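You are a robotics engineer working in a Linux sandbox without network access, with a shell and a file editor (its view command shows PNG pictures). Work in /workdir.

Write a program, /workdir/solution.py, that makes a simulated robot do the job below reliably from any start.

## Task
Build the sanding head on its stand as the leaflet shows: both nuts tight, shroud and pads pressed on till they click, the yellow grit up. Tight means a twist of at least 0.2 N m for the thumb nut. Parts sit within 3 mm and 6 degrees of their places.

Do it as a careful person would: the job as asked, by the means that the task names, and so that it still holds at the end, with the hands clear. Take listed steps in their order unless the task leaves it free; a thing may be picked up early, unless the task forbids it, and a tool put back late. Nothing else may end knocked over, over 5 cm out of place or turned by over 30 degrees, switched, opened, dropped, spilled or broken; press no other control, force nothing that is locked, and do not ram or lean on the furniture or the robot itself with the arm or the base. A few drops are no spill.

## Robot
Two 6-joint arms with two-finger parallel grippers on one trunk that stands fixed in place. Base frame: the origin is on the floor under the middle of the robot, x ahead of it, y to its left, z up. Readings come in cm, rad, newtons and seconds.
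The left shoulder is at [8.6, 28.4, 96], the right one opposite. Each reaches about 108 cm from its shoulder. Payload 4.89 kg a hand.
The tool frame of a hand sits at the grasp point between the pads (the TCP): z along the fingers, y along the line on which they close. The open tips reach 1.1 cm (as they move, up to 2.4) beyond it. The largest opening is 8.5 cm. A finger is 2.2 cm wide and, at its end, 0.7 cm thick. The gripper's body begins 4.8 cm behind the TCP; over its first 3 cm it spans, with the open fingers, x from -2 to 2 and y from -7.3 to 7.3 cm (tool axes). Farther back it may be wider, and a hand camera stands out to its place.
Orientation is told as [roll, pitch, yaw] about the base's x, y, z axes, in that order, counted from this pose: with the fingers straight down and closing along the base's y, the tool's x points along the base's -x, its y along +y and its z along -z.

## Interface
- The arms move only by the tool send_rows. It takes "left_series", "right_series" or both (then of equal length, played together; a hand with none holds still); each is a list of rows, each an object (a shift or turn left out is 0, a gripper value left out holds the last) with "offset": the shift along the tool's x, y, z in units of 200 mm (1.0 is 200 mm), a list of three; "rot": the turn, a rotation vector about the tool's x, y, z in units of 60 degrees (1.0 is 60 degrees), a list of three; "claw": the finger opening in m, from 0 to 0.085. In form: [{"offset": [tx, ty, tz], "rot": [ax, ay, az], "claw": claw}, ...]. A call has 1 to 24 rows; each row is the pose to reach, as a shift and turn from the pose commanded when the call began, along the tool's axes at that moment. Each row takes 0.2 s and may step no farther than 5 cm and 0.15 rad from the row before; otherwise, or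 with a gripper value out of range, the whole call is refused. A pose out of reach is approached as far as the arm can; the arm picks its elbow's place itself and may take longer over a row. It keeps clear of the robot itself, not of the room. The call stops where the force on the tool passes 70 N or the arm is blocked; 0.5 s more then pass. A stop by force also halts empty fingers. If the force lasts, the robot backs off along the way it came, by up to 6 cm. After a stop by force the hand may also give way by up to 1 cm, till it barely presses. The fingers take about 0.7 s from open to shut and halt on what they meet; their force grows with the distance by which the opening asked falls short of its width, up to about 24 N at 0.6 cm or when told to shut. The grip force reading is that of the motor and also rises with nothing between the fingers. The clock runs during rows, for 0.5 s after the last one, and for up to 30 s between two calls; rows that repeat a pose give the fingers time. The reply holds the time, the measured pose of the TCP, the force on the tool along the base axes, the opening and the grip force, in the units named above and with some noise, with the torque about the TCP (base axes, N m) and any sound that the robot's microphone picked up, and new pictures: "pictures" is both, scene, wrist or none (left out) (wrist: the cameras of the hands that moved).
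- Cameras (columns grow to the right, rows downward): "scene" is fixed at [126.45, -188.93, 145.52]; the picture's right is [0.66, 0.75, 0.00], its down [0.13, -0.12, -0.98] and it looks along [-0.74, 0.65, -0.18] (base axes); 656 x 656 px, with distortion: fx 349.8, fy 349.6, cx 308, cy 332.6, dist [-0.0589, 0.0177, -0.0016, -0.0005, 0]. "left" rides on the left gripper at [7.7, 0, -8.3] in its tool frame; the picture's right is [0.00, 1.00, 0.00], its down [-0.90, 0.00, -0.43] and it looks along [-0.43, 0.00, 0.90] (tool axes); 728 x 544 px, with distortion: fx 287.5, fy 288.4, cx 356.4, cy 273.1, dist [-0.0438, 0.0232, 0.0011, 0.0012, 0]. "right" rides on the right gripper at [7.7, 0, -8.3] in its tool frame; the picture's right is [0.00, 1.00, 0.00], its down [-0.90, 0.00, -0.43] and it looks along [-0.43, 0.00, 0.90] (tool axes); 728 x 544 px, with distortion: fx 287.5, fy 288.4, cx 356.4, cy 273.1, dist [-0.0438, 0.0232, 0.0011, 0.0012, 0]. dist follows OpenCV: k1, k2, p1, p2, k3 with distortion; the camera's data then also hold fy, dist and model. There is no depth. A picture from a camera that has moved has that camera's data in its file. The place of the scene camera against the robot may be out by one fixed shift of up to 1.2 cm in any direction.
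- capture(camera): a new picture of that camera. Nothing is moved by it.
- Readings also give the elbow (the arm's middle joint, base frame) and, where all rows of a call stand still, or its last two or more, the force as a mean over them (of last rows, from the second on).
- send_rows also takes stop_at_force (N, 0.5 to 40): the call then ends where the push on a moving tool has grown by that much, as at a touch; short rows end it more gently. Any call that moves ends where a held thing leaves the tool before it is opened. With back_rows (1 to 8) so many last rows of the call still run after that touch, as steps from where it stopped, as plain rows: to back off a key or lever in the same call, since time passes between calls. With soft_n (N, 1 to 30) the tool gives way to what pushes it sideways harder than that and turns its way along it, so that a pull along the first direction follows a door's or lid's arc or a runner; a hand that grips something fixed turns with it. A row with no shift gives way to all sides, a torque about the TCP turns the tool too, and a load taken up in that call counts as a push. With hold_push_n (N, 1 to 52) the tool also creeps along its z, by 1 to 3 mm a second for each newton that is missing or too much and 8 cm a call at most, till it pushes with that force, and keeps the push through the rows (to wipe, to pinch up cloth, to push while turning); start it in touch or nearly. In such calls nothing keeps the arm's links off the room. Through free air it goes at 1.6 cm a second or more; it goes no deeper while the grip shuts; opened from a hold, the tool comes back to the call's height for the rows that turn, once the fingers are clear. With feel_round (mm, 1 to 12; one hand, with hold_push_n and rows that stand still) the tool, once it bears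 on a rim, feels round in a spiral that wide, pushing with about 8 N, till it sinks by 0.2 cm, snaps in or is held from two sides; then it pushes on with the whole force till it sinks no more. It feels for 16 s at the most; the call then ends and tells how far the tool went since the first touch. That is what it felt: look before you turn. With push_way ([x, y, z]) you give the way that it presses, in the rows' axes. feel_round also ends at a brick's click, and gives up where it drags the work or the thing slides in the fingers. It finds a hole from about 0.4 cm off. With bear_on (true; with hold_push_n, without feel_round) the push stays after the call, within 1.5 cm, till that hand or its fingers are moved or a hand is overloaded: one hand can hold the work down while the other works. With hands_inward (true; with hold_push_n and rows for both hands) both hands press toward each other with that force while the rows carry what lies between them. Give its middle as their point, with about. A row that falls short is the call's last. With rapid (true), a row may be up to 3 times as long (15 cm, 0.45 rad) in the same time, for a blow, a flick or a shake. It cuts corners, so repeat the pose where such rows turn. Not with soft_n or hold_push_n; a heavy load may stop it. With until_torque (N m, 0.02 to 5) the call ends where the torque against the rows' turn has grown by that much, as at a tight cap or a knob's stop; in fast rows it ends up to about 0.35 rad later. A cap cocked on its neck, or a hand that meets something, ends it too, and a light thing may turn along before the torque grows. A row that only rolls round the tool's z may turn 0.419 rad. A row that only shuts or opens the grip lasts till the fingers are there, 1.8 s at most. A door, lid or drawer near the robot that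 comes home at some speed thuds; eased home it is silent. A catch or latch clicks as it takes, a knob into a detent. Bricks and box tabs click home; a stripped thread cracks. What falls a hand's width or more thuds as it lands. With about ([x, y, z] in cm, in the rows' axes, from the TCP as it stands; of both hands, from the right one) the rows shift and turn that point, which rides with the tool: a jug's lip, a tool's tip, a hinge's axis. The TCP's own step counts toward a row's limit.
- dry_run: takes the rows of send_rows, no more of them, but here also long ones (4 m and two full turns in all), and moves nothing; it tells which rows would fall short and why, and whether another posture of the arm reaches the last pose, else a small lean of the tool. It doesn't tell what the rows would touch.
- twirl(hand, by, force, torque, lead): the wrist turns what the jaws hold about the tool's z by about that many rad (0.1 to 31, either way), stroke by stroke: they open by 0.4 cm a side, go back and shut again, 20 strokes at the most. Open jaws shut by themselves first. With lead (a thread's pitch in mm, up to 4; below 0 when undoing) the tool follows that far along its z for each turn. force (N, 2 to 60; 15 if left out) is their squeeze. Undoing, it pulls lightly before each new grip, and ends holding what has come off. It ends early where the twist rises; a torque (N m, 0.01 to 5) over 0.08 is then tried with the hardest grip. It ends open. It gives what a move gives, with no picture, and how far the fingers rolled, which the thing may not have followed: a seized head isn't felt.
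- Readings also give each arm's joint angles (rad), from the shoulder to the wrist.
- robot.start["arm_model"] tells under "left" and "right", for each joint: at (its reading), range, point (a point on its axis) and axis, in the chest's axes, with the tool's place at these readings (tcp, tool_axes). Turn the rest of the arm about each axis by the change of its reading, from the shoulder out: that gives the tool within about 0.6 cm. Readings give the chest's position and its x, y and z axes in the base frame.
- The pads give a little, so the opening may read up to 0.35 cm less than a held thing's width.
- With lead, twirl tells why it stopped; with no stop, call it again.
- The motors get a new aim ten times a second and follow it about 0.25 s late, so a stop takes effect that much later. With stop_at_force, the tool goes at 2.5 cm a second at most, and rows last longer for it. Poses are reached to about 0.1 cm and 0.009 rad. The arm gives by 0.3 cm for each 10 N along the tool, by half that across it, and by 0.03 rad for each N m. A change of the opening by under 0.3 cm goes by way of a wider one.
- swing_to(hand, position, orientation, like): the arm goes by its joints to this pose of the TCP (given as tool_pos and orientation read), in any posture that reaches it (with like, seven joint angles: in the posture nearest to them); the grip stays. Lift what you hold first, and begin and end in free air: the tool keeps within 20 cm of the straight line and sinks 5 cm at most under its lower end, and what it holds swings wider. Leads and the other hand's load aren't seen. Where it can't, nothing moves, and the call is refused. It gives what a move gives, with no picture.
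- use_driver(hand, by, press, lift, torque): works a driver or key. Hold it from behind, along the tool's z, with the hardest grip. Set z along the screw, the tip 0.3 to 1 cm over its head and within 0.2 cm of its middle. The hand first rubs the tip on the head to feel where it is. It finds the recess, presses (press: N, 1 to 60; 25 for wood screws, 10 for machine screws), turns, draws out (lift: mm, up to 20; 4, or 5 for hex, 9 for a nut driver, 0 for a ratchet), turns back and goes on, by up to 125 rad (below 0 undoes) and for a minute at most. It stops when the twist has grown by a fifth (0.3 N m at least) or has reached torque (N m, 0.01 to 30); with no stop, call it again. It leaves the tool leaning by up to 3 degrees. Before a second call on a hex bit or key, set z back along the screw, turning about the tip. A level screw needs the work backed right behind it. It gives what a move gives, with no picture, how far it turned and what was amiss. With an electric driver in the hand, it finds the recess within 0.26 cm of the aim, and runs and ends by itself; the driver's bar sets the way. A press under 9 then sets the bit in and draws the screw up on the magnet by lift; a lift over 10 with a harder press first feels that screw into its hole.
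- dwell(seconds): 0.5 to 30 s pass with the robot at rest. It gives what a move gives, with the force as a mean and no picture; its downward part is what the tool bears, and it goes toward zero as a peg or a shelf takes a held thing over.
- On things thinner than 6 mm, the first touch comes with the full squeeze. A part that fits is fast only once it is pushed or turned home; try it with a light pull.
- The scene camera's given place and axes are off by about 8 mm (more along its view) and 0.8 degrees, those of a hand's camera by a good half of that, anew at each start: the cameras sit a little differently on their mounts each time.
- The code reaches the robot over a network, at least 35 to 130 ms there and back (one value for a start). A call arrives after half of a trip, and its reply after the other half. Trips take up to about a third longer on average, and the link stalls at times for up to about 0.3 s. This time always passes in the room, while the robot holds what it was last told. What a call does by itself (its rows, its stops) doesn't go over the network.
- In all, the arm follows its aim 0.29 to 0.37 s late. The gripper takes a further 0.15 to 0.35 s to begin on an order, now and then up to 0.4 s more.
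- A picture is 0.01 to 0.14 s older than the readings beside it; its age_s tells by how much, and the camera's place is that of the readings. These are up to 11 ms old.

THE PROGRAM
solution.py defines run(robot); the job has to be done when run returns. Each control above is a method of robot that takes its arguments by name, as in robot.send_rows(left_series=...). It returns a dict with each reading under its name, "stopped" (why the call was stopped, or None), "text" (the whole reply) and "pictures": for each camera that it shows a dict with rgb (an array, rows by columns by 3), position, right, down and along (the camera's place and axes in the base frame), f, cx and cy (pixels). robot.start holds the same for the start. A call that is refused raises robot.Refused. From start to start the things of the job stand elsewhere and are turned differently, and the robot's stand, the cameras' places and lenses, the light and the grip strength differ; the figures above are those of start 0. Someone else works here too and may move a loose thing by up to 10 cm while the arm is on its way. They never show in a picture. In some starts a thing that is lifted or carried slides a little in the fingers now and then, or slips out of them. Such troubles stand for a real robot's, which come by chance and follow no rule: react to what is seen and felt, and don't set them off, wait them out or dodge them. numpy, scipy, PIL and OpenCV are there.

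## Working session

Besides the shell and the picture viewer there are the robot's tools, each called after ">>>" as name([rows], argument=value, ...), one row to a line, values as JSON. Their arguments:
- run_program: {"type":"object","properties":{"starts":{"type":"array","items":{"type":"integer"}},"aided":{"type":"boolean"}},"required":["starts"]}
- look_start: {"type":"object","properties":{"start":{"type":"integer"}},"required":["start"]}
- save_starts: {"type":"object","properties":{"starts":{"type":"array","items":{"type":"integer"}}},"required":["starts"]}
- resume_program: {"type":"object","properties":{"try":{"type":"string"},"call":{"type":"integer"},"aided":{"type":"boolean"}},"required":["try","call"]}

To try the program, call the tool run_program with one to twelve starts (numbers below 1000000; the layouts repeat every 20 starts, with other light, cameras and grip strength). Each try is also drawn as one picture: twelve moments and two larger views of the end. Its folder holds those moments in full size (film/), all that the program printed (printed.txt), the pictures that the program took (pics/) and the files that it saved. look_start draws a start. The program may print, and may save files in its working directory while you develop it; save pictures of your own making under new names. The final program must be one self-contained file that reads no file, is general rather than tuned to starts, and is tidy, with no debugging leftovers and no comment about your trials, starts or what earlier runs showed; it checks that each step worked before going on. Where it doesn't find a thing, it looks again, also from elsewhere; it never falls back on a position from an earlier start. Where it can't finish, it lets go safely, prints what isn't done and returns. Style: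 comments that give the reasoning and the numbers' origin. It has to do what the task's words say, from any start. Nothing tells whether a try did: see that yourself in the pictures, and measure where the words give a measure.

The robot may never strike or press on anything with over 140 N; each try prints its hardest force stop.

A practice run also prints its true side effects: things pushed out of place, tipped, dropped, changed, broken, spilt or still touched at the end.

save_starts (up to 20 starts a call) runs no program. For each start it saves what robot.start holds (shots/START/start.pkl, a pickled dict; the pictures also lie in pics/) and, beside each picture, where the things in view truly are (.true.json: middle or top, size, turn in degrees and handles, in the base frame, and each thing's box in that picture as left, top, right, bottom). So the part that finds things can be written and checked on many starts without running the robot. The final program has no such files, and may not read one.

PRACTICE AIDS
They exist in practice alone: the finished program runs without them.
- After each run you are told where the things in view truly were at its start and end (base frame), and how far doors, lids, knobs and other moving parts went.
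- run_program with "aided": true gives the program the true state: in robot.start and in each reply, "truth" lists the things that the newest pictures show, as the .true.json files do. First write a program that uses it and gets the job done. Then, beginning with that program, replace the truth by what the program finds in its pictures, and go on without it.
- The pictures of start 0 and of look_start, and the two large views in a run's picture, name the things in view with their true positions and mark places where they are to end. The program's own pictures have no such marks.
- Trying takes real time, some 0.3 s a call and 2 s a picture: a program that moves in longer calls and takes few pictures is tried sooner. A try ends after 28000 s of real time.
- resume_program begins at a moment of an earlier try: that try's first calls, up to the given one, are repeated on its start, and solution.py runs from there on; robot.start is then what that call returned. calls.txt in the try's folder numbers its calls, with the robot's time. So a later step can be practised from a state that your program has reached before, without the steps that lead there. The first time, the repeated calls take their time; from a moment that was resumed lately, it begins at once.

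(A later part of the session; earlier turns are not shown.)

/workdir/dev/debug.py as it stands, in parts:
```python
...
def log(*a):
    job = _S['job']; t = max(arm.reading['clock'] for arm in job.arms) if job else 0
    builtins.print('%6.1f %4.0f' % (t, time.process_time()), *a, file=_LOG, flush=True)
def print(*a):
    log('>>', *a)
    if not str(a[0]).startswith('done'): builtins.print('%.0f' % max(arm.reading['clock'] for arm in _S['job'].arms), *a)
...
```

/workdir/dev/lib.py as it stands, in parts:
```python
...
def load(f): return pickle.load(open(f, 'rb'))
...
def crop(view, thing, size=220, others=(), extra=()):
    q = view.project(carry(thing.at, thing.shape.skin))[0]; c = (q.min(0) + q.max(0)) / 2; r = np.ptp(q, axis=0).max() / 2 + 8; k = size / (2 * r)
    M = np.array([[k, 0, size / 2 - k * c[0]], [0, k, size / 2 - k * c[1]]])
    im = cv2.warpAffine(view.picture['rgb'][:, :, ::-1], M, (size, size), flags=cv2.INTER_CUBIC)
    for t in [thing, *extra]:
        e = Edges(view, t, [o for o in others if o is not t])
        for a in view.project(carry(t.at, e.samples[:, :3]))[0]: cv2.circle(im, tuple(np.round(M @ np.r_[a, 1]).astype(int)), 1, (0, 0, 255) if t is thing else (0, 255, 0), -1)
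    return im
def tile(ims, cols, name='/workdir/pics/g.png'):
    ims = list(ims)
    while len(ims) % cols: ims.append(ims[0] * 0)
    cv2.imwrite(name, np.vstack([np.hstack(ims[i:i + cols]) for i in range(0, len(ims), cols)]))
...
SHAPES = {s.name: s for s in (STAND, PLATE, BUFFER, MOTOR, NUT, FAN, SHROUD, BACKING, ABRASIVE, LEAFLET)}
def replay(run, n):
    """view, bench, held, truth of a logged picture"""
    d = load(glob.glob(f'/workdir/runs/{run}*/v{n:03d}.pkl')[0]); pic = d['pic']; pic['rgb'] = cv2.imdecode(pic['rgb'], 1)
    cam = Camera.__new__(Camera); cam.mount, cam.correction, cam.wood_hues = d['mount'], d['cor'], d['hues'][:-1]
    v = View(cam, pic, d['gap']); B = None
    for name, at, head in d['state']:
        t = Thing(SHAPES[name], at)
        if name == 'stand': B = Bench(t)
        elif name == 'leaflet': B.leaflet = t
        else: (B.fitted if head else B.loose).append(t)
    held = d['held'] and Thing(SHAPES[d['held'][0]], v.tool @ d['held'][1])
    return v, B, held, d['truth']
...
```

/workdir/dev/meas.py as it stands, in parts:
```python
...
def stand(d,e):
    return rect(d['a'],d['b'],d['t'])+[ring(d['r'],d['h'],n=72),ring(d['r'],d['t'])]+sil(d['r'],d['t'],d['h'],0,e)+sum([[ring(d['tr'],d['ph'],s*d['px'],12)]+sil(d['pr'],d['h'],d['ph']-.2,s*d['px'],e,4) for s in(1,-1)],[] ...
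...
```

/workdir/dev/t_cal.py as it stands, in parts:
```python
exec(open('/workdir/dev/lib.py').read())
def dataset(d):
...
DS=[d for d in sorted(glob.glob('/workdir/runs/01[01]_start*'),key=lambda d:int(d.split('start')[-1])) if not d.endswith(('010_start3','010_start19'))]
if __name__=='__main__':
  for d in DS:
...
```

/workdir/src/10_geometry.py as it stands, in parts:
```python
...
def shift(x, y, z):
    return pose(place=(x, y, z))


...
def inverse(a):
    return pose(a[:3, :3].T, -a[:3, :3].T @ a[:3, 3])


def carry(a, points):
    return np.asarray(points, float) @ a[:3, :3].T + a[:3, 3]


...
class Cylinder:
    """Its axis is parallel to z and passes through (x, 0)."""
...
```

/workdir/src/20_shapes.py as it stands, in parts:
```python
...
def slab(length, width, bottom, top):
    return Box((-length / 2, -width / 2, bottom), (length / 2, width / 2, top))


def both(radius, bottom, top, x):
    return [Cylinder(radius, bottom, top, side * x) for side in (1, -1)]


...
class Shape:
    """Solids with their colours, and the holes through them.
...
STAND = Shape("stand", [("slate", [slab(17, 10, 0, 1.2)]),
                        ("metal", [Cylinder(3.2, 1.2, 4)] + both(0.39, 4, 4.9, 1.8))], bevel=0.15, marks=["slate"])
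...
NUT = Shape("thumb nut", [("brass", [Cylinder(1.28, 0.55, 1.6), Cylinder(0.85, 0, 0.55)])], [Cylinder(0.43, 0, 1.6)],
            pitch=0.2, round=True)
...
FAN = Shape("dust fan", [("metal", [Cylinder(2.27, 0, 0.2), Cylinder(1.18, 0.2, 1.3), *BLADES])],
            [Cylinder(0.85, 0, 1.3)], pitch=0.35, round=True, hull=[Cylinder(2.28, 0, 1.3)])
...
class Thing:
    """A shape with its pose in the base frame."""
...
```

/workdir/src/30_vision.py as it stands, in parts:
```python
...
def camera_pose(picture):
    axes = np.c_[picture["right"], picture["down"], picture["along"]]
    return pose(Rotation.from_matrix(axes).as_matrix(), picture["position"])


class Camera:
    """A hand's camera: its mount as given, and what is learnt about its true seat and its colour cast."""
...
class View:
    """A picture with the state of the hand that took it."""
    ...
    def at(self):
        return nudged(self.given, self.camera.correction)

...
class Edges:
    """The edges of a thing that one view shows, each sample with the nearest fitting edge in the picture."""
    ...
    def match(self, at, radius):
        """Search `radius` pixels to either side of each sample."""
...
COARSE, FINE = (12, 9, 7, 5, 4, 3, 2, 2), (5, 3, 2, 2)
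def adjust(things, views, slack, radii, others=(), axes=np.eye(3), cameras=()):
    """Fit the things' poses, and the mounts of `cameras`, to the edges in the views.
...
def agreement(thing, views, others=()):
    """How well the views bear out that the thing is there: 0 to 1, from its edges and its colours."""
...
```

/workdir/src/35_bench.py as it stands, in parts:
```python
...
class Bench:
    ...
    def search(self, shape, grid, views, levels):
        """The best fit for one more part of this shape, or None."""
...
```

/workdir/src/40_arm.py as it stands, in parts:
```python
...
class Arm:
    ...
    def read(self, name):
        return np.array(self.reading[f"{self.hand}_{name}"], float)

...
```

```bash
cd /workdir; cat > dev/t_cal2.py <<'EOF'
exec(open('/workdir/dev/lib.py').read())
def survey_set(d):
    cams={}; V=[]
    for f in sorted(glob.glob(d+'/v*.pkl'))[:16]:
        r=load(f)
        if len(r['state'])>2: break
        pic=r['pic']; pic['rgb']=cv2.imdecode(pic['rgb'],1)
        if r['hand'] not in cams:
            c=cams[r['hand']]=Camera.__new__(Camera); c.mount,c.correction,c.wood_hues=r['mount'],np.zeros(6),[]
        V.append(View(cams[r['hand']],pic,r['gap']))
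    v,B,h,tr=replay(d.split('/')[-1],len(V)+1)
    return cams,V,B
if __name__=='__main__':
  for d in ['/workdir/runs/'+x for x in ('012_start6','012_start12','013_start0','013_start2')]:
    cams,V,B=survey_set(d); cl=list(cams.values()); up=(3,3,3,1e-4,1e-4,.5); out=[]
    far=[v for v in V if np.linalg.norm(v.at[:3,3]-B.stand.middle)>33]
    for bevel in (.15,.1,.05,.2,.3):
        STAND.bevel=bevel
        for c in cl: c.correction=np.zeros(6)
        s,=adjust([B.stand],far,up,COARSE,cameras=cl)
        s,=adjust([s],V,up,(14,12,10,8,6,5,4,3,3,2,2,2),cameras=cl); z0=s.at[2,3]-75.2; c0=cams['left'].correction.copy(); a=agreement(s,V)
        parts=[p for p in B.loose]
        f=adjust([s,*parts],V,[up]+[(1,1,1,.02,.02,.1)]*len(parts),(4,3,2,2),[B.leaflet],cameras=cl)
        print(d[-8:],bevel,'z %.3f -> %.3f'%(z0,f[0].at[2,3]-75.2),'agree %.3f'%a,c0,cams['left'].correction)
EOF
python3 dev/t_cal2.py
```

```text
2_start6 0.15 z -0.116 -> -0.101 agree 0.756 [-0.732 -0.003 -0.05  -0.006  0.013  0.005] [-0.63   0.024  0.172 -0.003  0.009  0.002]
2_start6 0.1 z -0.134 -> -0.130 agree 0.752 [-0.752  0.006 -0.086 -0.006  0.013  0.005] [-0.635  0.023  0.16  -0.003  0.009  0.002]
2_start6 0.05 z -0.154 -> -0.162 agree 0.742 [-0.774  0.019 -0.12  -0.006  0.014  0.005] [-0.643  0.022  0.147 -0.004  0.009  0.002]
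2_start6 0.2 z -0.100 -> -0.076 agree 0.757 [-0.712 -0.018 -0.005 -0.007  0.012  0.004] [-0.623  0.017  0.185 -0.004  0.008  0.002]
2_start6 0.3 z -0.073 -> -0.031 agree 0.747 [-0.728 -0.091  0.017 -0.009  0.012  0.004] [-0.612 -0.     0.212 -0.004  0.008  0.002]
_start12 0.15 z -0.072 -> -0.087 agree 0.753 [-0.409  0.191 -0.607  0.004 -0.001 -0.002] [-0.374  0.167 -0.581  0.003 -0.002 -0.002]
_start12 0.1 z -0.074 -> -0.107 agree 0.743 [-0.417  0.222 -0.643  0.005 -0.    -0.002] [-0.378  0.172 -0.595  0.003 -0.002 -0.002]
_start12 0.05 z -0.068 -> -0.133 agree 0.726 [-0.42   0.26  -0.688  0.006 -0.    -0.002] [-0.382  0.176 -0.607  0.003 -0.001 -0.002]
_start12 0.2 z -0.067 -> -0.068 agree 0.761 [-0.396  0.162 -0.572  0.003 -0.001 -0.002] [-0.367  0.159 -0.564  0.003 -0.002 -0.003]
_start12 0.3 z -0.049 -> -0.027 agree 0.760 [-0.378  0.106 -0.51   0.001 -0.002 -0.002] [-0.36   0.142 -0.534  0.003 -0.002 -0.003]
3_start0 0.15 z -0.072 -> -0.116 agree 0.776 [ 0.127  0.07   0.629  0.006 -0.008  0.   ] [ 0.137  0.038  0.695  0.005 -0.009  0.   ]
3_start0 0.1 z -0.075 -> -0.140 agree 0.766 [ 0.121  0.097  0.593  0.006 -0.008  0.   ] [ 0.134  0.041  0.683  0.005 -0.009  0.   ]
3_start0 0.05 z -0.069 -> -0.170 agree 0.748 [ 0.111  0.129  0.533  0.007 -0.008  0.001] [ 0.13   0.044  0.675  0.005 -0.009  0.   ]
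3_start0 0.2 z -0.068 -> -0.097 agree 0.783 [ 0.132  0.046  0.666  0.005 -0.009  0.   ] [ 0.141  0.031  0.71   0.005 -0.009 -0.   ]
3_start0 0.3 z -0.058 -> -0.060 agree 0.784 [ 0.143 -0.005  0.739  0.004 -0.009 -0.   ] [ 0.144  0.013  0.744  0.005 -0.009 -0.   ]
3_start2 0.15 z -0.120 -> -0.157 agree 0.770 [ 0.182  0.455 -0.025  0.005  0.005 -0.003] [ 0.225  0.417  0.036  0.004  0.004 -0.004]
3_start2 0.1 z -0.123 -> -0.184 agree 0.757 [ 0.173  0.481 -0.067  0.005  0.005 -0.003] [ 0.223  0.424  0.028  0.004  0.004 -0.004]
3_start2 0.05 z -0.115 -> -0.216 agree 0.742 [ 0.157  0.519 -0.143  0.006  0.006 -0.002] [ 0.226  0.432  0.025  0.004  0.004 -0.004]
3_start2 0.2 z -0.113 -> -0.133 agree 0.778 [ 0.193  0.427  0.012  0.004  0.005 -0.004] [ 0.226  0.409  0.046  0.004  0.004 -0.004]
3_start2 0.3 z -0.090 -> -0.089 agree 0.782 [ 0.212  0.369  0.074  0.003  0.004 -0.004] [ 0.225  0.389  0.071  0.003  0.004 -0.004]
```

```bash
cd /workdir; cat > dev/t_hold.py <<'EOF'
exec(open('/workdir/dev/lib.py').read())
import re
rows=[]
for d in sorted(glob.glob('/workdir/runs/'+sys.argv[1]+'_start*')):
    for l in open(d+'/log.txt'):
        m=re.search(r'hold (\d+) (.*) (False|True) q (\S+) mid \[(.*?)\]',l)
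        if not m: continue
        r=load(d+'/v%03d.pkl'%int(m[1])); tool=camera_pose(r['pic'])@inverse(r['mount']); g=Thing(SHAPES[r['held'][0]],r['held'][1]).middle; f=np.array(m[5].split(),float)
        ts=[carry(inverse(tool),t['centre']) for t in r['truth'] if t['name']==m[2]]
        if not ts: continue
        t=min(ts,key=lambda t:np.linalg.norm(t-g)); rows.append((d[-7:],r['hand'][0],m[2],m[3],t,g-t,f-t))
for key in sorted(set((r[2],r[3]) for r in rows)):
    R=[r for r in rows if (r[2],r[3])==key]
    print('%-14s %-5s n=%2d'%(*key,len(R)),'true',np.mean([r[4] for r in R],0).round(2),'guess-true',np.mean([r[5] for r in R],0).round(2),np.std([r[5] for r in R],0).round(2),'fit-true',np.mean([r[6] for r in R],0).round(2),np.std([r[6] for r in R],0).round(2))
for key in sorted(set((r[0],r[1]) for r in rows)):
    R=[r for r in rows if (r[0],r[1])==key and r[3]=='False']
    if R: print(key,len(R),'true y %.2f'%np.mean([r[4][1] for r in R]),'guess-true',np.mean([r[5] for r in R],0).round(2),'fit-true',np.mean([r[6] for r in R],0).round(2))
EOF
python3 dev/t_hold.py '01[23]'
```

```text
adapter plate  False n=12 true [-0.08 -0.04 -0.65] guess-true [0.07 0.04 0.16] [0.07 0.03 0.03] fit-true [0.02 0.01 0.16] [0.05 0.05 0.03]
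adapter plate  True  n=12 true [-0.01  0.01 -0.65] guess-true [-0.05 -0.04  0.16] [0.06 0.03 0.05] fit-true [-0.06 -0.04  0.15] [0.06 0.03 0.07]
air motor      False n= 5 true [-0.05 -0.1   1.1 ] guess-true [0.04 0.1  0.08] [0.06 0.01 0.06] fit-true [0.08 0.06 0.08] [0.05 0.06 0.06]
air motor      True  n= 5 true [-0.02  0.02  1.17] guess-true [ 0.05 -0.05  0.01] [0.05 0.04 0.17] fit-true [ 0.02 -0.04  0.08] [0.04 0.03 0.04]
rubber buffer  False n=11 true [-0.01 -0.    1.8 ] guess-true [-0.01  0.    0.12] [0.07 0.04 0.05] fit-true [-0.12 -0.03  0.12] [0.05 0.04 0.05]
rubber buffer  True  n=12 true [-0.04  0.01  1.76] guess-true [-0.08 -0.04  0.16] [0.04 0.04 0.12] fit-true [-0.08 -0.04  0.14] [0.04 0.04 0.07]
thumb nut      False n= 8 true [-0.02 -0.03  2.06] guess-true [0.04 0.03 0.11] [0.01 0.05 0.03] fit-true [-0.04 -0.01  0.11] [0.03 0.06 0.03]
thumb nut      True  n= 6 true [ 0.   -0.04  2.05] guess-true [-0.08  0.01  0.13] [0.05 0.06 0.04] fit-true [-0.07  0.01  0.13] [0.05 0.05 0.04]
('_start0', 'l') 3 true y -0.02 guess-true [0.01 0.02 0.12] fit-true [-0.01  0.03  0.12]
('_start0', 'r') 4 true y 0.01 guess-true [-0.06 -0.    0.14] fit-true [-0.11  0.01  0.14]
('_start2', 'l') 5 true y -0.03 guess-true [0.02 0.03 0.14] fit-true [-0.02  0.06  0.14]
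('_start2', 'r') 2 true y -0.05 guess-true [0.03 0.05 0.17] fit-true [-0.07  0.04  0.16]
('_start6', 'l') 16 true y -0.04 guess-true [0.07 0.04 0.13] fit-true [-0.01 -0.02  0.13]
('start12', 'l') 6 true y -0.04 guess-true [0.03 0.04 0.09] fit-true [-0.03 -0.03  0.08]
```

```bash
cd /workdir; cat > /tmp/a.py <<'EOF'
__name__='x'
exec(open('/workdir/dev/t_cal2.py').read())
sets=[survey_set('/workdir/runs/'+x) for x in ('012_start6','012_start12','013_start0','013_start2')]
up=(3,3,3,1e-4,1e-4,.5)
for cams,V,B in sets:
    cl=list(cams.values()); far=[v for v in V if np.linalg.norm(v.at[:3,3]-B.stand.middle)>33]
    s,=adjust([B.stand],far,up,COARSE,cameras=cl); B.stand,=adjust([s],V,up,(14,12,10,8,6,5,4,3,3,2,2,2),cameras=cl)
def ev(L=17,W=10,T=1.2,R=3.2,H=4,P=4.9,bevel=.15):
    sh=Shape("stand", [("slate", [slab(L,W,0,T)]),("metal", [Cylinder(R,T,H)] + both(0.39,H,P,1.8))], bevel=bevel, marks=["slate"]); zs=[];ag=[]
    for cams,V,B in sets:
        s,=adjust([Thing(sh,B.stand.at)],V,up,(4,3,2,2,2,2),cameras=list(cams.values())); zs.append(s.at[2,3]-75.2)
        x=0;n=0
        for v in V:
            e=Edges(v,s,[]); 
            if len(e.samples)>3: e.match(s.at,2); x+=(e.trust*np.exp(-(e.offsets/.7)**2))@e.lengths; n+=e.lengths.sum()
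        ag.append(x/n)
    return np.round(zs,2),round(np.mean(ag),4)
print('base',ev())
for k,vs in dict(T=(1.1,1.3),R=(3.15,3.25),H=(3.9,4.1),P=(4.8,5),bevel=(.2,.25,.3),L=(16.9,17.1),W=(9.9,10.1)).items():
    for x in vs: print(k,x,ev(**{k:x}))
EOF
python3 /tmp/a.py
```

```text
base (array([-0.12, -0.07, -0.07, -0.12]), np.float64(0.676))
T 1.1 (array([-0.04, -0.  , -0.01, -0.05]), np.float64(0.6704))
T 1.3 (array([-0.19, -0.13, -0.14, -0.18]), np.float64(0.6476))
R 3.15 (array([-0.14, -0.08, -0.09, -0.13]), np.float64(0.6901))
R 3.25 (array([-0.12, -0.06, -0.06, -0.1 ]), np.float64(0.6116))
H 3.9 (array([-0.1 , -0.05, -0.06, -0.1 ]), np.float64(0.6749))
H 4.1 (array([-0.13, -0.08, -0.08, -0.12]), np.float64(0.6464))
P 4.8 (array([-0.12, -0.07, -0.07, -0.12]), np.float64(0.676))
P 5 (array([-0.12, -0.07, -0.07, -0.12]), np.float64(0.6767))
bevel 0.2 (array([-0.1 , -0.07, -0.07, -0.11]), np.float64(0.6939))
bevel 0.25 (array([-0.05, -0.06, -0.06, -0.1 ]), np.float64(0.7095))
bevel 0.3 (array([-0.01, -0.05, -0.06, -0.09]), np.float64(0.7156))
L 16.9 (array([-0.03, -0.04, -0.04, -0.06]), np.float64(0.6421))
L 17.1 (array([-0.07, -0.08, -0.09, -0.13]), np.float64(0.6859))
W 9.9 (array([-0.12, -0.06, -0.07, -0.14]), np.float64(0.6579))
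W 10.1 (array([-0.04, -0.05, -0.04, -0.08]), np.float64(0.6052))
```

```bash
cd /workdir; python3 - <<'EOF'
s=open('/tmp/a.py').read(); s=s[:s.index("print('base'")]
s+='''
for b in (.3,.35,.4):
  for T in (1.1,1.15,1.2): print(b,T,ev(bevel=b,T=T))
for k,vs in dict(R=(3.15,3.25),H=(3.95,4.05),P=(5,5.1)).items():
    for x in vs: print(k,x,ev(**{k:x},bevel=.3,T=1.15))
'''
open('/tmp/a.py','w').write(s)
EOF
python3 /tmp/a.py; cat > /tmp/b.py <<'EOF'
exec(open('/workdir/dev/lib.py').read())
ims=[]
for n in (59,60,61,62):
    v,B,h,tr=replay('013_start2',n)
    B=replay('013_start2',62)[1]
    t=Thing(NUT,shift(65.7,-14.3,75.1)); ims+=[crop(v,Thing(FAN,t.at),300,extra=[t,B.loose[-1]])]
tile(ims,4)
EOF
python3 /tmp/b.py
```

```text
0.3 1.1 (array([ 0.  ,  0.01,  0.01, -0.03]), np.float64(0.6828))
0.3 1.15 (array([ 0.01, -0.02, -0.02, -0.06]), np.float64(0.7102))
0.3 1.2 (array([-0.01, -0.05, -0.06, -0.09]), np.float64(0.7156))
0.35 1.1 (array([ 0.07,  0.02,  0.02, -0.01]), np.float64(0.6812))
0.35 1.15 (array([ 0.04, -0.01, -0.02, -0.05]), np.float64(0.7005))
0.35 1.2 (array([ 0.01, -0.04, -0.05, -0.08]), np.float64(0.7089))
0.4 1.1 (array([ 0.09,  0.03,  0.02, -0.  ]), np.float64(0.6593))
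0.4 1.15 (array([ 0.05, -0.  , -0.01, -0.03]), np.float64(0.6801))
0.4 1.2 (array([ 0.02, -0.03, -0.04, -0.06]), np.float64(0.6923))
R 3.15 (array([ 0.03, -0.02, -0.02, -0.05]), np.float64(0.7175))
R 3.25 (array([ 0.04, -0.01, -0.01, -0.04]), np.float64(0.6538))
H 3.95 (array([ 0.03, -0.01, -0.02, -0.05]), np.float64(0.7204))
H 4.05 (array([ 0.02, -0.03, -0.03, -0.07]), np.float64(0.6935))
P 5 (array([ 0.02, -0.02, -0.03, -0.06]), np.float64(0.7111))
P 5.1 (array([ 0.02, -0.02, -0.03, -0.06]), np.float64(0.7092))
```

View /workdir/pics/g.png

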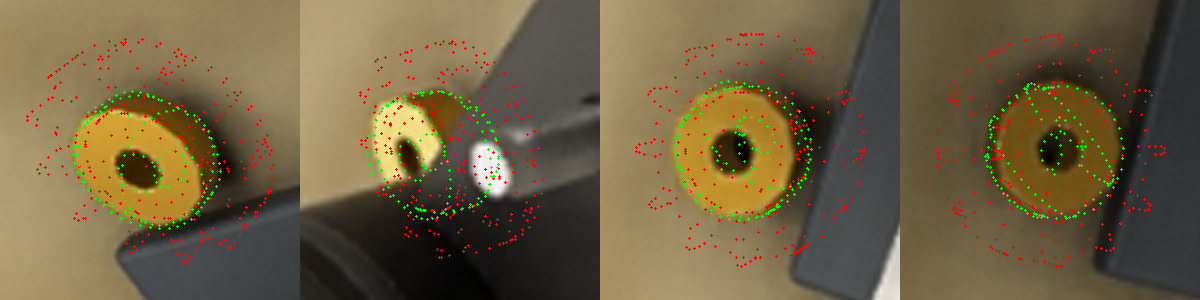

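```bash
cd /workdir && wc -l src/*.py dev/*.py && cat build.sh && cat src/10_geometry.py src/20_shapes.py
```

```text
   141 src/10_geometry.py
   208 src/20_shapes.py
   420 src/30_vision.py
   148 src/35_bench.py
   277 src/40_arm.py
   163 src/50_grips.py
   507 src/60_job.py
    45 dev/base.py
    41 dev/colstat.py
    60 dev/debug.py
    11 dev/ed.py
    18 dev/exp1.py
    29 dev/exp2.py
    39 dev/exp3.py
    17 dev/exp4.py
    13 dev/exp5.py
    12 dev/exp6.py
    15 dev/exp7.py
    28 dev/exp8.py
    18 dev/fake.py
    12 dev/grid.py
    19 dev/handm.py
    53 dev/lib.py
    85 dev/meas.py
    94 dev/mech.py
     7 dev/mont.py
    39 dev/survey_exp.py
     9 dev/t1.py
     8 dev/t2.py
    15 dev/t3.py
    10 dev/t4.py
     9 dev/t5.py
    16 dev/t_cal.py
    24 dev/t_cal2.py
    17 dev/t_hold.py
    23 dev/t_m.py
    18 dev/t_m2.py
    18 dev/t_one.py
    18 dev/t_parts.py
    14 dev/t_stand.py
  2718 total
#!/bin/bash
# ./build.sh [debug]
cd /workdir; cat src/[0-9]*.py > solution.py; [ "$1" = debug ] && cat dev/debug.py >> solution.py; python3 -m py_compile solution.py && wc -l solution.py
import collections
import contextlib
import functools
import itertools

import cv2
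import numpy as np
from scipy import ndimage
from scipy.spatial.transform import Rotation

# ----------------------------------------------------------------------------------------------
# Geometry. Lengths are cm and angles rad; a pose is a 4 x 4 matrix.
# ----------------------------------------------------------------------------------------------

UP = np.array([0.0, 0.0, 1.0])
FINGERS_DOWN = np.diag([-1.0, 1.0, -1.0])  # the tool's axes at the orientation [0, 0, 0]
HANDS = ("left", "right")


def unit(v):
    return np.asarray(v, float) / (np.linalg.norm(v) + 1e-12)


def turn(vector):
    return cv2.Rodrigues(np.asarray(vector, float))[0]


def turn_vector(matrix):
    return Rotation.from_matrix(matrix[:3, :3]).as_rotvec()


def pose(rotation=np.eye(3), place=(0, 0, 0)):
    result = np.eye(4)
    result[:3, :3], result[:3, 3] = rotation, place
    return result


def shift(x, y, z):
    return pose(place=(x, y, z))


def spin(angle):
    return pose(turn(UP * angle))


def inverse(a):
    return pose(a[:3, :3].T, -a[:3, :3].T @ a[:3, 3])


def carry(a, points):
    return np.asarray(points, float) @ a[:3, :3].T + a[:3, 3]


def moved(a, by):
    return pose(a[:3, :3], a[:3, 3] + by)


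def nudged(a, step):
    """The pose after a shift step[:3] and a turn step[3:], both in its own axes."""
    return a @ pose(turn(step[3:]), step[:3])


def angle_between(a, b):
    return float(np.arccos(np.clip(unit(a) @ unit(b), -1, 1)))


def turn_onto(a, b):
    """The shortest turn that takes the direction a to b."""
    axis = np.cross(a, b)
    if np.linalg.norm(axis) < 1e-9:
        axis = np.cross(a, [0.6, 0.8, 0.01])
    return turn(unit(axis) * angle_between(a, b))


def heading(a):
    return float(np.arctan2(a[1, 0], a[0, 0]))


def lean(a):
    return angle_between(a[:3, 2], UP)


def gap_between(a, b):
    """Distance and angle between two poses."""
    return np.linalg.norm(a[:3, 3] - b[:3, 3]), np.linalg.norm(turn_vector(a[:3, :3].T @ b[:3, :3]))


def between(a, b, part):
    rotation = a[:3, :3] @ turn(part * turn_vector(a[:3, :3].T @ b[:3, :3]))
    return pose(rotation, a[:3, 3] + part * (b[:3, 3] - a[:3, 3]))


class Box:
    """It lies between two corners, in axes that are turned about z by `angle`."""

    def __init__(self, low, high, angle=0.0):
        self.low, self.high, self.axes = np.array(low, float), np.array(high, float), turn(UP * angle)

    def span(self, origins, ways, grow):
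        """Where rays enter and leave the solid, which is grown by `grow` all round."""
        origins, ways = origins @ self.axes, ways @ self.axes
        ways = np.where(np.abs(ways) < 1e-9, 1e-9, ways)
        a, b = (self.low - grow - origins) / ways, (self.high + grow - origins) / ways
        return np.minimum(a, b).max(1), np.maximum(a, b).min(1)

    def distance(self, points):
        out = np.abs(points @ self.axes - (self.low + self.high) / 2) - (self.high - self.low) / 2
        return np.linalg.norm(np.maximum(out, 0), axis=-1) + np.minimum(out.max(-1), 0)

    def surface(self, pitch):
        axes = [np.linspace(a, b, int(np.ceil((b - a) / pitch)) + 1) for a, b in zip(self.low, self.high)]
        grid = np.stack(np.meshgrid(*axes), -1).reshape(-1, 3) @ self.axes.T
        return grid[self.distance(grid) > -1e-6]


class Cylinder:
    """Its axis is parallel to z and passes through (x, 0)."""

    def __init__(self, radius, bottom, top, x=0.0):
        self.radius, self.bottom, self.top, self.axis = radius, bottom, top, np.array([x, 0.0])

    def span(self, origins, ways, grow):
        o, w = origins[:, :2] - self.axis, ways[:, :2]
        a, b = (w * w).sum(1) + 1e-12, (o * w).sum(1)
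        square = b * b - a * ((o * o).sum(1) - (self.radius + grow) ** 2)
        root = np.where(square > 0, np.sqrt(np.abs(square)), -1e3)
        rise = np.where(np.abs(ways[:, 2]) < 1e-9, 1e-9, ways[:, 2])
        low, high = (self.bottom - grow - origins[:, 2]) / rise, (self.top + grow - origins[:, 2]) / rise
        return (np.maximum((-b - root) / a, np.minimum(low, high)),
                np.minimum((-b + root) / a, np.maximum(low, high)))

    def distance(self, points):
        side = np.linalg.norm(points[..., :2] - self.axis, axis=-1) - self.radius
        end = np.maximum(self.bottom - points[..., 2], points[..., 2] - self.top)
        return np.hypot(np.maximum(side, 0), np.maximum(end, 0)) + np.minimum(np.maximum(side, end), 0)

    def surface(self, pitch):
        angles = np.linspace(0, 2 * np.pi, 4 * int(np.ceil(1.6 * self.radius / pitch) + 1), endpoint=False)
        heights = np.linspace(self.bottom, self.top, int(np.ceil((self.top - self.bottom) / pitch)) + 1)
        return np.array([[self.axis[0] + self.radius * np.cos(a), self.radius * np.sin(a), z]
                         for a in angles for z in heights])


# ----------------------------------------------------------------------------------------------
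# The things of the job. Outer sizes are those of the kit; the details were measured in close-up
# pictures. Each shape has its origin under its middle and z up, as it sits in the finished head.
# ----------------------------------------------------------------------------------------------

def slab(length, width, bottom, top):
    return Box((-length / 2, -width / 2, bottom), (length / 2, width / 2, top))


def both(radius, bottom, top, x):
    return [Cylinder(radius, bottom, top, side * x) for side in (1, -1)]


def line_samples(a, b, pitch, faces):
    """Rows of point, direction, the normals of the two faces that meet there, and the length stood for."""
    length = np.linalg.norm(b - a)
    count = max(2, int(round(length / pitch)))
    points = a + (np.arange(count)[:, None] + 0.5) / count * (b - a)
    return np.c_[points, np.tile(np.r_[unit(b - a), np.ravel(faces), length / count], (count, 1))]


def edge_samples(solid, pitch, hollow=False):
    if isinstance(solid, Box):
        corners = np.array(list(itertools.product(*zip(solid.low, solid.high))))
        return [line_samples(solid.axes @ a, solid.axes @ b, pitch, (solid.axes * np.where(a == solid.low, -1, 1)).T[a == b])
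                for a, b in itertools.combinations(corners, 2) if (a != b).sum() == 1]
    length = 2 * np.pi * solid.radius
    count = max(12, int(round(length / pitch)))
    angles = np.arange(count) * 2 * np.pi / count
    radial = np.c_[np.cos(angles), np.sin(angles), np.zeros(count)]
    return [np.c_[np.r_[solid.axis, z] + solid.radius * radial, np.cross(UP, radial), -radial if hollow else radial,
                  np.tile(np.r_[end, length / count], (count, 1))] for z, end in ((solid.bottom, -UP), (solid.top, UP))]


class Shape:
    """Solids with their colours, and the holes through them.

    `round` shapes look alike however they are turned about z, the others after half a turn.
    `either_way` shapes are the same upside down. `marks` are the colours to search it by.
    """

    def __init__(self, name, coloured, holes=(), pitch=0.5, bevel=0.0, round=False, either_way=False, hull=None,
                 marks=None):
        self.name, self.holes, self.pitch, self.bevel = name, list(holes), pitch, bevel
        self.round, self.either_way = round, either_way
        self.solids = [solid for _, solids in coloured for solid in solids]
        self.colours = [colour for colour, solids in coloured for _ in solids]
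        self.hull, self.marks = hull or self.solids, marks or self.colours
        self.skin = np.vstack([solid.surface(2 * pitch) for solid in self.hull])
        self.height = self.skin[:, 2].max()
        self.middle = (self.skin.min(0) + self.skin.max(0)) / 2
        self.reach = np.linalg.norm(self.skin - self.middle, axis=1).max()
        self.edges = np.vstack([samples for solid in self.solids + self.holes
                                for samples in edge_samples(solid, pitch, solid in self.holes)])

    def core(self):
        """Points spread through the shape's material."""
        points = np.vstack([solid.surface(self.pitch) for solid, colour in zip(self.solids, self.colours)
                            if colour in self.marks])
        points = points[np.random.default_rng(0).permutation(len(points))[:80]]
        return points if self.holes and self.round else self.middle + 0.9 * (points - self.middle)

    def halo(self, rotation):
        """Points that ring the turned shape as it is seen from above, a little way off it."""
        points = np.random.default_rng(0).uniform(self.skin.min(0) - 2, self.skin.max(0) + 2, (3000, 3))
        points = points[np.abs(self.distance(points) - 0.9 - 0.04 * self.reach) < 0.3]
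        upward = np.tile(rotation[2], (len(points), 1))
        spans = [solid.span(points, upward, 0.6) for solid in self.hull]
        return points[~np.any([leave > enter for enter, leave in spans], axis=0)][:60]

    def outline(self, eye):
        """The edges that show from `eye`, as rows of point, direction, length and weight.

        A rounded edge shows a little inside the sharp one. Creases between two lit faces are
        blurred by their rounding and count less than contours; at a grazing face they are left out.
        """
        samples = [self.edges]
        for solid in self.solids:
            if isinstance(solid, Cylinder) and solid.top - solid.bottom > 0.6:
                way = eye[:2] - solid.axis
                if np.hypot(*way) > 1.5 * solid.radius:
                    half = np.arccos(solid.radius / np.hypot(*way))
                    for angle in np.arctan2(way[1], way[0]) + np.array([half, -half]):
                        radial = np.array([np.cos(angle), np.sin(angle), 0])
                        foot = np.r_[solid.axis, 0] + solid.radius * radial
                        samples.append(line_samples(foot + UP * solid.bottom, foot + UP * solid.top, self.pitch,
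                                                    (radial, np.zeros(3))))
        samples = np.vstack(samples)
        points, along, first, second, lengths = np.split(samples[~self.hides(samples[:, :3], eye, -0.02)],
                                                         (3, 6, 9, 12), axis=1)
        across = np.cross(along, eye - points)
        across /= np.linalg.norm(across, axis=1, keepdims=True) + 1e-9
        sight, corner = np.cross(across, along), first + second
        facing = np.minimum((first * sight).sum(1), (second * sight).sum(1))[:, None]
        across *= np.sign((across * corner).sum(1, keepdims=True))
        points = points + self.bevel * (np.where(facing > 0.01, corner / np.sqrt(2), across) - corner)
        weights = np.where(facing > 0.01, 0.3, 1)
        return np.c_[points, along, lengths, weights][(facing[:, 0] <= 0.01) | (facing[:, 0] > 0.25)]

    def hides(self, points, eye, grow):
        """Which points the shape hides from `eye` (all in its own frame)."""
        ways = eye - points
        hidden = np.zeros(len(points), bool)
        bores = [hole.span(points, ways, 0.03) for hole in self.holes]
        for solid in self.solids:
            enter, leave = solid.span(points, ways, grow)
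            enter, leave = np.maximum(enter, 0), np.minimum(leave, 1)
            blocked = leave > enter
            for bore_enter, bore_leave in bores:
                blocked &= (bore_enter > enter) | (bore_leave < leave)
            hidden |= blocked
        return hidden

    def cast(self, eye, rays):
        """For each ray from `eye`: how far along it the shape is met, and which solid (-1 for none)."""
        origins = np.broadcast_to(eye, rays.shape)
        depth, met = np.full(len(rays), np.inf), np.full(len(rays), -1)
        bores = [hole.span(origins, rays, 0.01) for hole in self.holes]
        for index, solid in enumerate(self.solids):
            enter, leave = solid.span(origins, rays, 0)
            for bore_enter, bore_leave in bores:
                enter = np.where((bore_enter <= enter) & (enter < bore_leave), bore_leave, enter)
            nearer = (0 < enter) & (enter < leave) & (enter < depth)
            depth[nearer], met[nearer] = enter[nearer], index
        return depth, met

    def distance(self, points):
        return np.min([solid.distance(points) for solid in self.hull], axis=0)


STUD = 6.5  # from the head's axis to each stud
STAND = Shape("stand", [("slate", [slab(17, 10, 0, 1.2)]),
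                        ("metal", [Cylinder(3.2, 1.2, 4)] + both(0.39, 4, 4.9, 1.8))], bevel=0.15, marks=["slate"])
PLATE = Shape("adapter plate", [("metal", [slab(16, 5, 0, 1.2)] + both(0.38, 1.2, 5.7, STUD))],
              both(0.45, 0, 1.2, 1.8))
BUFFER = Shape("rubber buffer", [("orange", [Cylinder(1.1, 0, 2.2)])], [Cylinder(0.46, 0, 2.2)],
               pitch=0.2, round=True, either_way=True)
MOTOR = Shape("air motor", [("dark", [slab(16, 3.6, 1.8, 2.6), Cylinder(2.88, 0, 7.25)]),
                            ("metal", [Cylinder(2.66, 7.25, 7.8), Cylinder(0.8, 7.8, 9.85),
                                       slab(1.25, 0.5, 9.85, 10.8)])], both(0.49, 1.8, 2.6, STUD))
NUT = Shape("thumb nut", [("brass", [Cylinder(1.28, 0.55, 1.6), Cylinder(0.85, 0, 0.55)])], [Cylinder(0.43, 0, 1.6)],
            pitch=0.2, round=True)
BLADES = [Box((1.18, -0.08, 0.2), (2.27, 0.08, 1.3), angle) for angle in np.arange(12) * np.pi / 6]
FAN = Shape("dust fan", [("metal", [Cylinder(2.27, 0, 0.2), Cylinder(1.18, 0.2, 1.3), *BLADES])],
            [Cylinder(0.85, 0, 1.3)], pitch=0.35, round=True, hull=[Cylinder(2.28, 0, 1.3)])
SHROUD = Shape("dust shroud", [("navy", [Cylinder(2.98, 0, 2.6)])], [Cylinder(2.74, 0, 2.6)],
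               pitch=0.35, round=True, either_way=True)
BACKING = Shape("backing pad", [("red", [slab(10, 5.8, 0, 1.15)]), ("dark", [slab(10, 5.8, 1.15, 1.5)])])
ABRASIVE = Shape("abrasive pad", [("metal", [slab(9.8, 5.6, 0, 0.9)]), ("yellow", [slab(10, 5.8, 0.9, 1.0)])])

BOARD_THICKNESS = 1.2
BOARD = Shape("board", [("wood", [slab(58, 26, -BOARD_THICKNESS, 0)])], pitch=2)  # in the stand's first pose
BOARD_WITH_MARGIN = Shape("board", [("wood", [slab(58.6, 26.6, -BOARD_THICKNESS, 0)])], pitch=2)
# The leaflet is an A3 card that leans back on a prop; its origin is the middle of its lower edge.
LEAFLET_LEAN = pose(turn([np.radians(60), 0, 0]), (0, 0, 0.6))  # from the bench's top
LEAFLET = Shape("leaflet", [("paper", [Box((-21, 0, -0.1), (21, 29.7, 0))])], pitch=1.5,
                hull=[Box((-21, 0, -0.7), (21, 30, 0)), Box((-21, 8, -8), (21, 26, 0))])
LEAFLET_ANYWHERE = Shape("leaflet", [("paper", [Box((-45, 0, -8), (45, 30, 0))])], pitch=4)  # shunned till it is found
LEAFLET_FOOT = Shape("leaflet", [("paper", [Box((-21, 0, -0.1), (21, 5, 0))])], pitch=1.0)  # the part seen against wood


def tip_reach(opening):
    """How far the fingertips reach beyond the TCP: they swing on 5.75 cm links, 1.1 cm when fully open."""
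    return np.sqrt(5.75 ** 2 - (opening / 2 - 0.55) ** 2) - 3.3


def hand_at(opening):
    return hand_shape(round(float(opening), 1))


@functools.lru_cache(maxsize=None)
def hand_shape(opening):
    """The gripper in its tool frame, measured in side views from the other hand's camera."""
    inner, tip = opening / 2, tip_reach(opening)
    solids = [Box((-1.5, -2.4, -6.3), (1.5, 2.4, -4.8)), Box((-2.0, -4.2, -10), (2.0, 4.2, -6.3))]
    unseen = [Cylinder(3.9, -20, -10), Box((3, -1.5, -12.5), (9.7, 1.5, -8.45)), Box((-5.6, -1.5, -12), (-3, 1.5, -8.2))]
    knuckle = (inner + 2.5, tip - 5.0)
    middle = (0.5 * knuckle[0] + 3.1, tip - 7.2)
    for depth, y0, y1, z0, z1 in ((1.1, inner, inner + 0.7, tip - 3.8, tip),
                                  (0.8, inner + 0.7, inner + 1.35, tip - 3.8, tip - 0.6),
                                  (1.4, inner, inner + 1.6, tip - 5.9, tip - 3.7),
                                  (0.9, inner + 1.6, knuckle[0] + 0.65, tip - 6, tip - 4.35),
                                  (1.95, min(inner, 0.5 * inner + 0.4), inner + 1.2, -7.7, tip - 5.3),
                                  (0.9, inner + 1.2, max(middle[0], knuckle[0]) + 0.8, tip - 7.6, tip - 6),
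                                  (0.9, 2, 7.0, tip - 10.2, tip - 7.6)):
        solids += [Box((-depth, y0, z0), (depth, y1, z1)), Box((-depth, -y1, z0), (depth, -y0, z1))]
    return Shape("hand", [("dark", solids)], pitch=0.9, hull=solids + unseen)


class Thing:
    """A shape with its pose in the base frame."""

    def __init__(self, shape, at, quality=1.0):
        self.shape, self.at, self.quality = shape, at, quality

    @property
    def middle(self):
        return carry(self.at, self.shape.middle)

    def turned(self, rotation, by=(0, 0, 0)):
        """Its pose after a turn about its middle and a shift, both in the base axes."""
        return pose(rotation, self.middle - rotation @ self.middle + by) @ self.at

    def distance(self, points):
        return self.shape.distance(carry(inverse(self.at), points))
```

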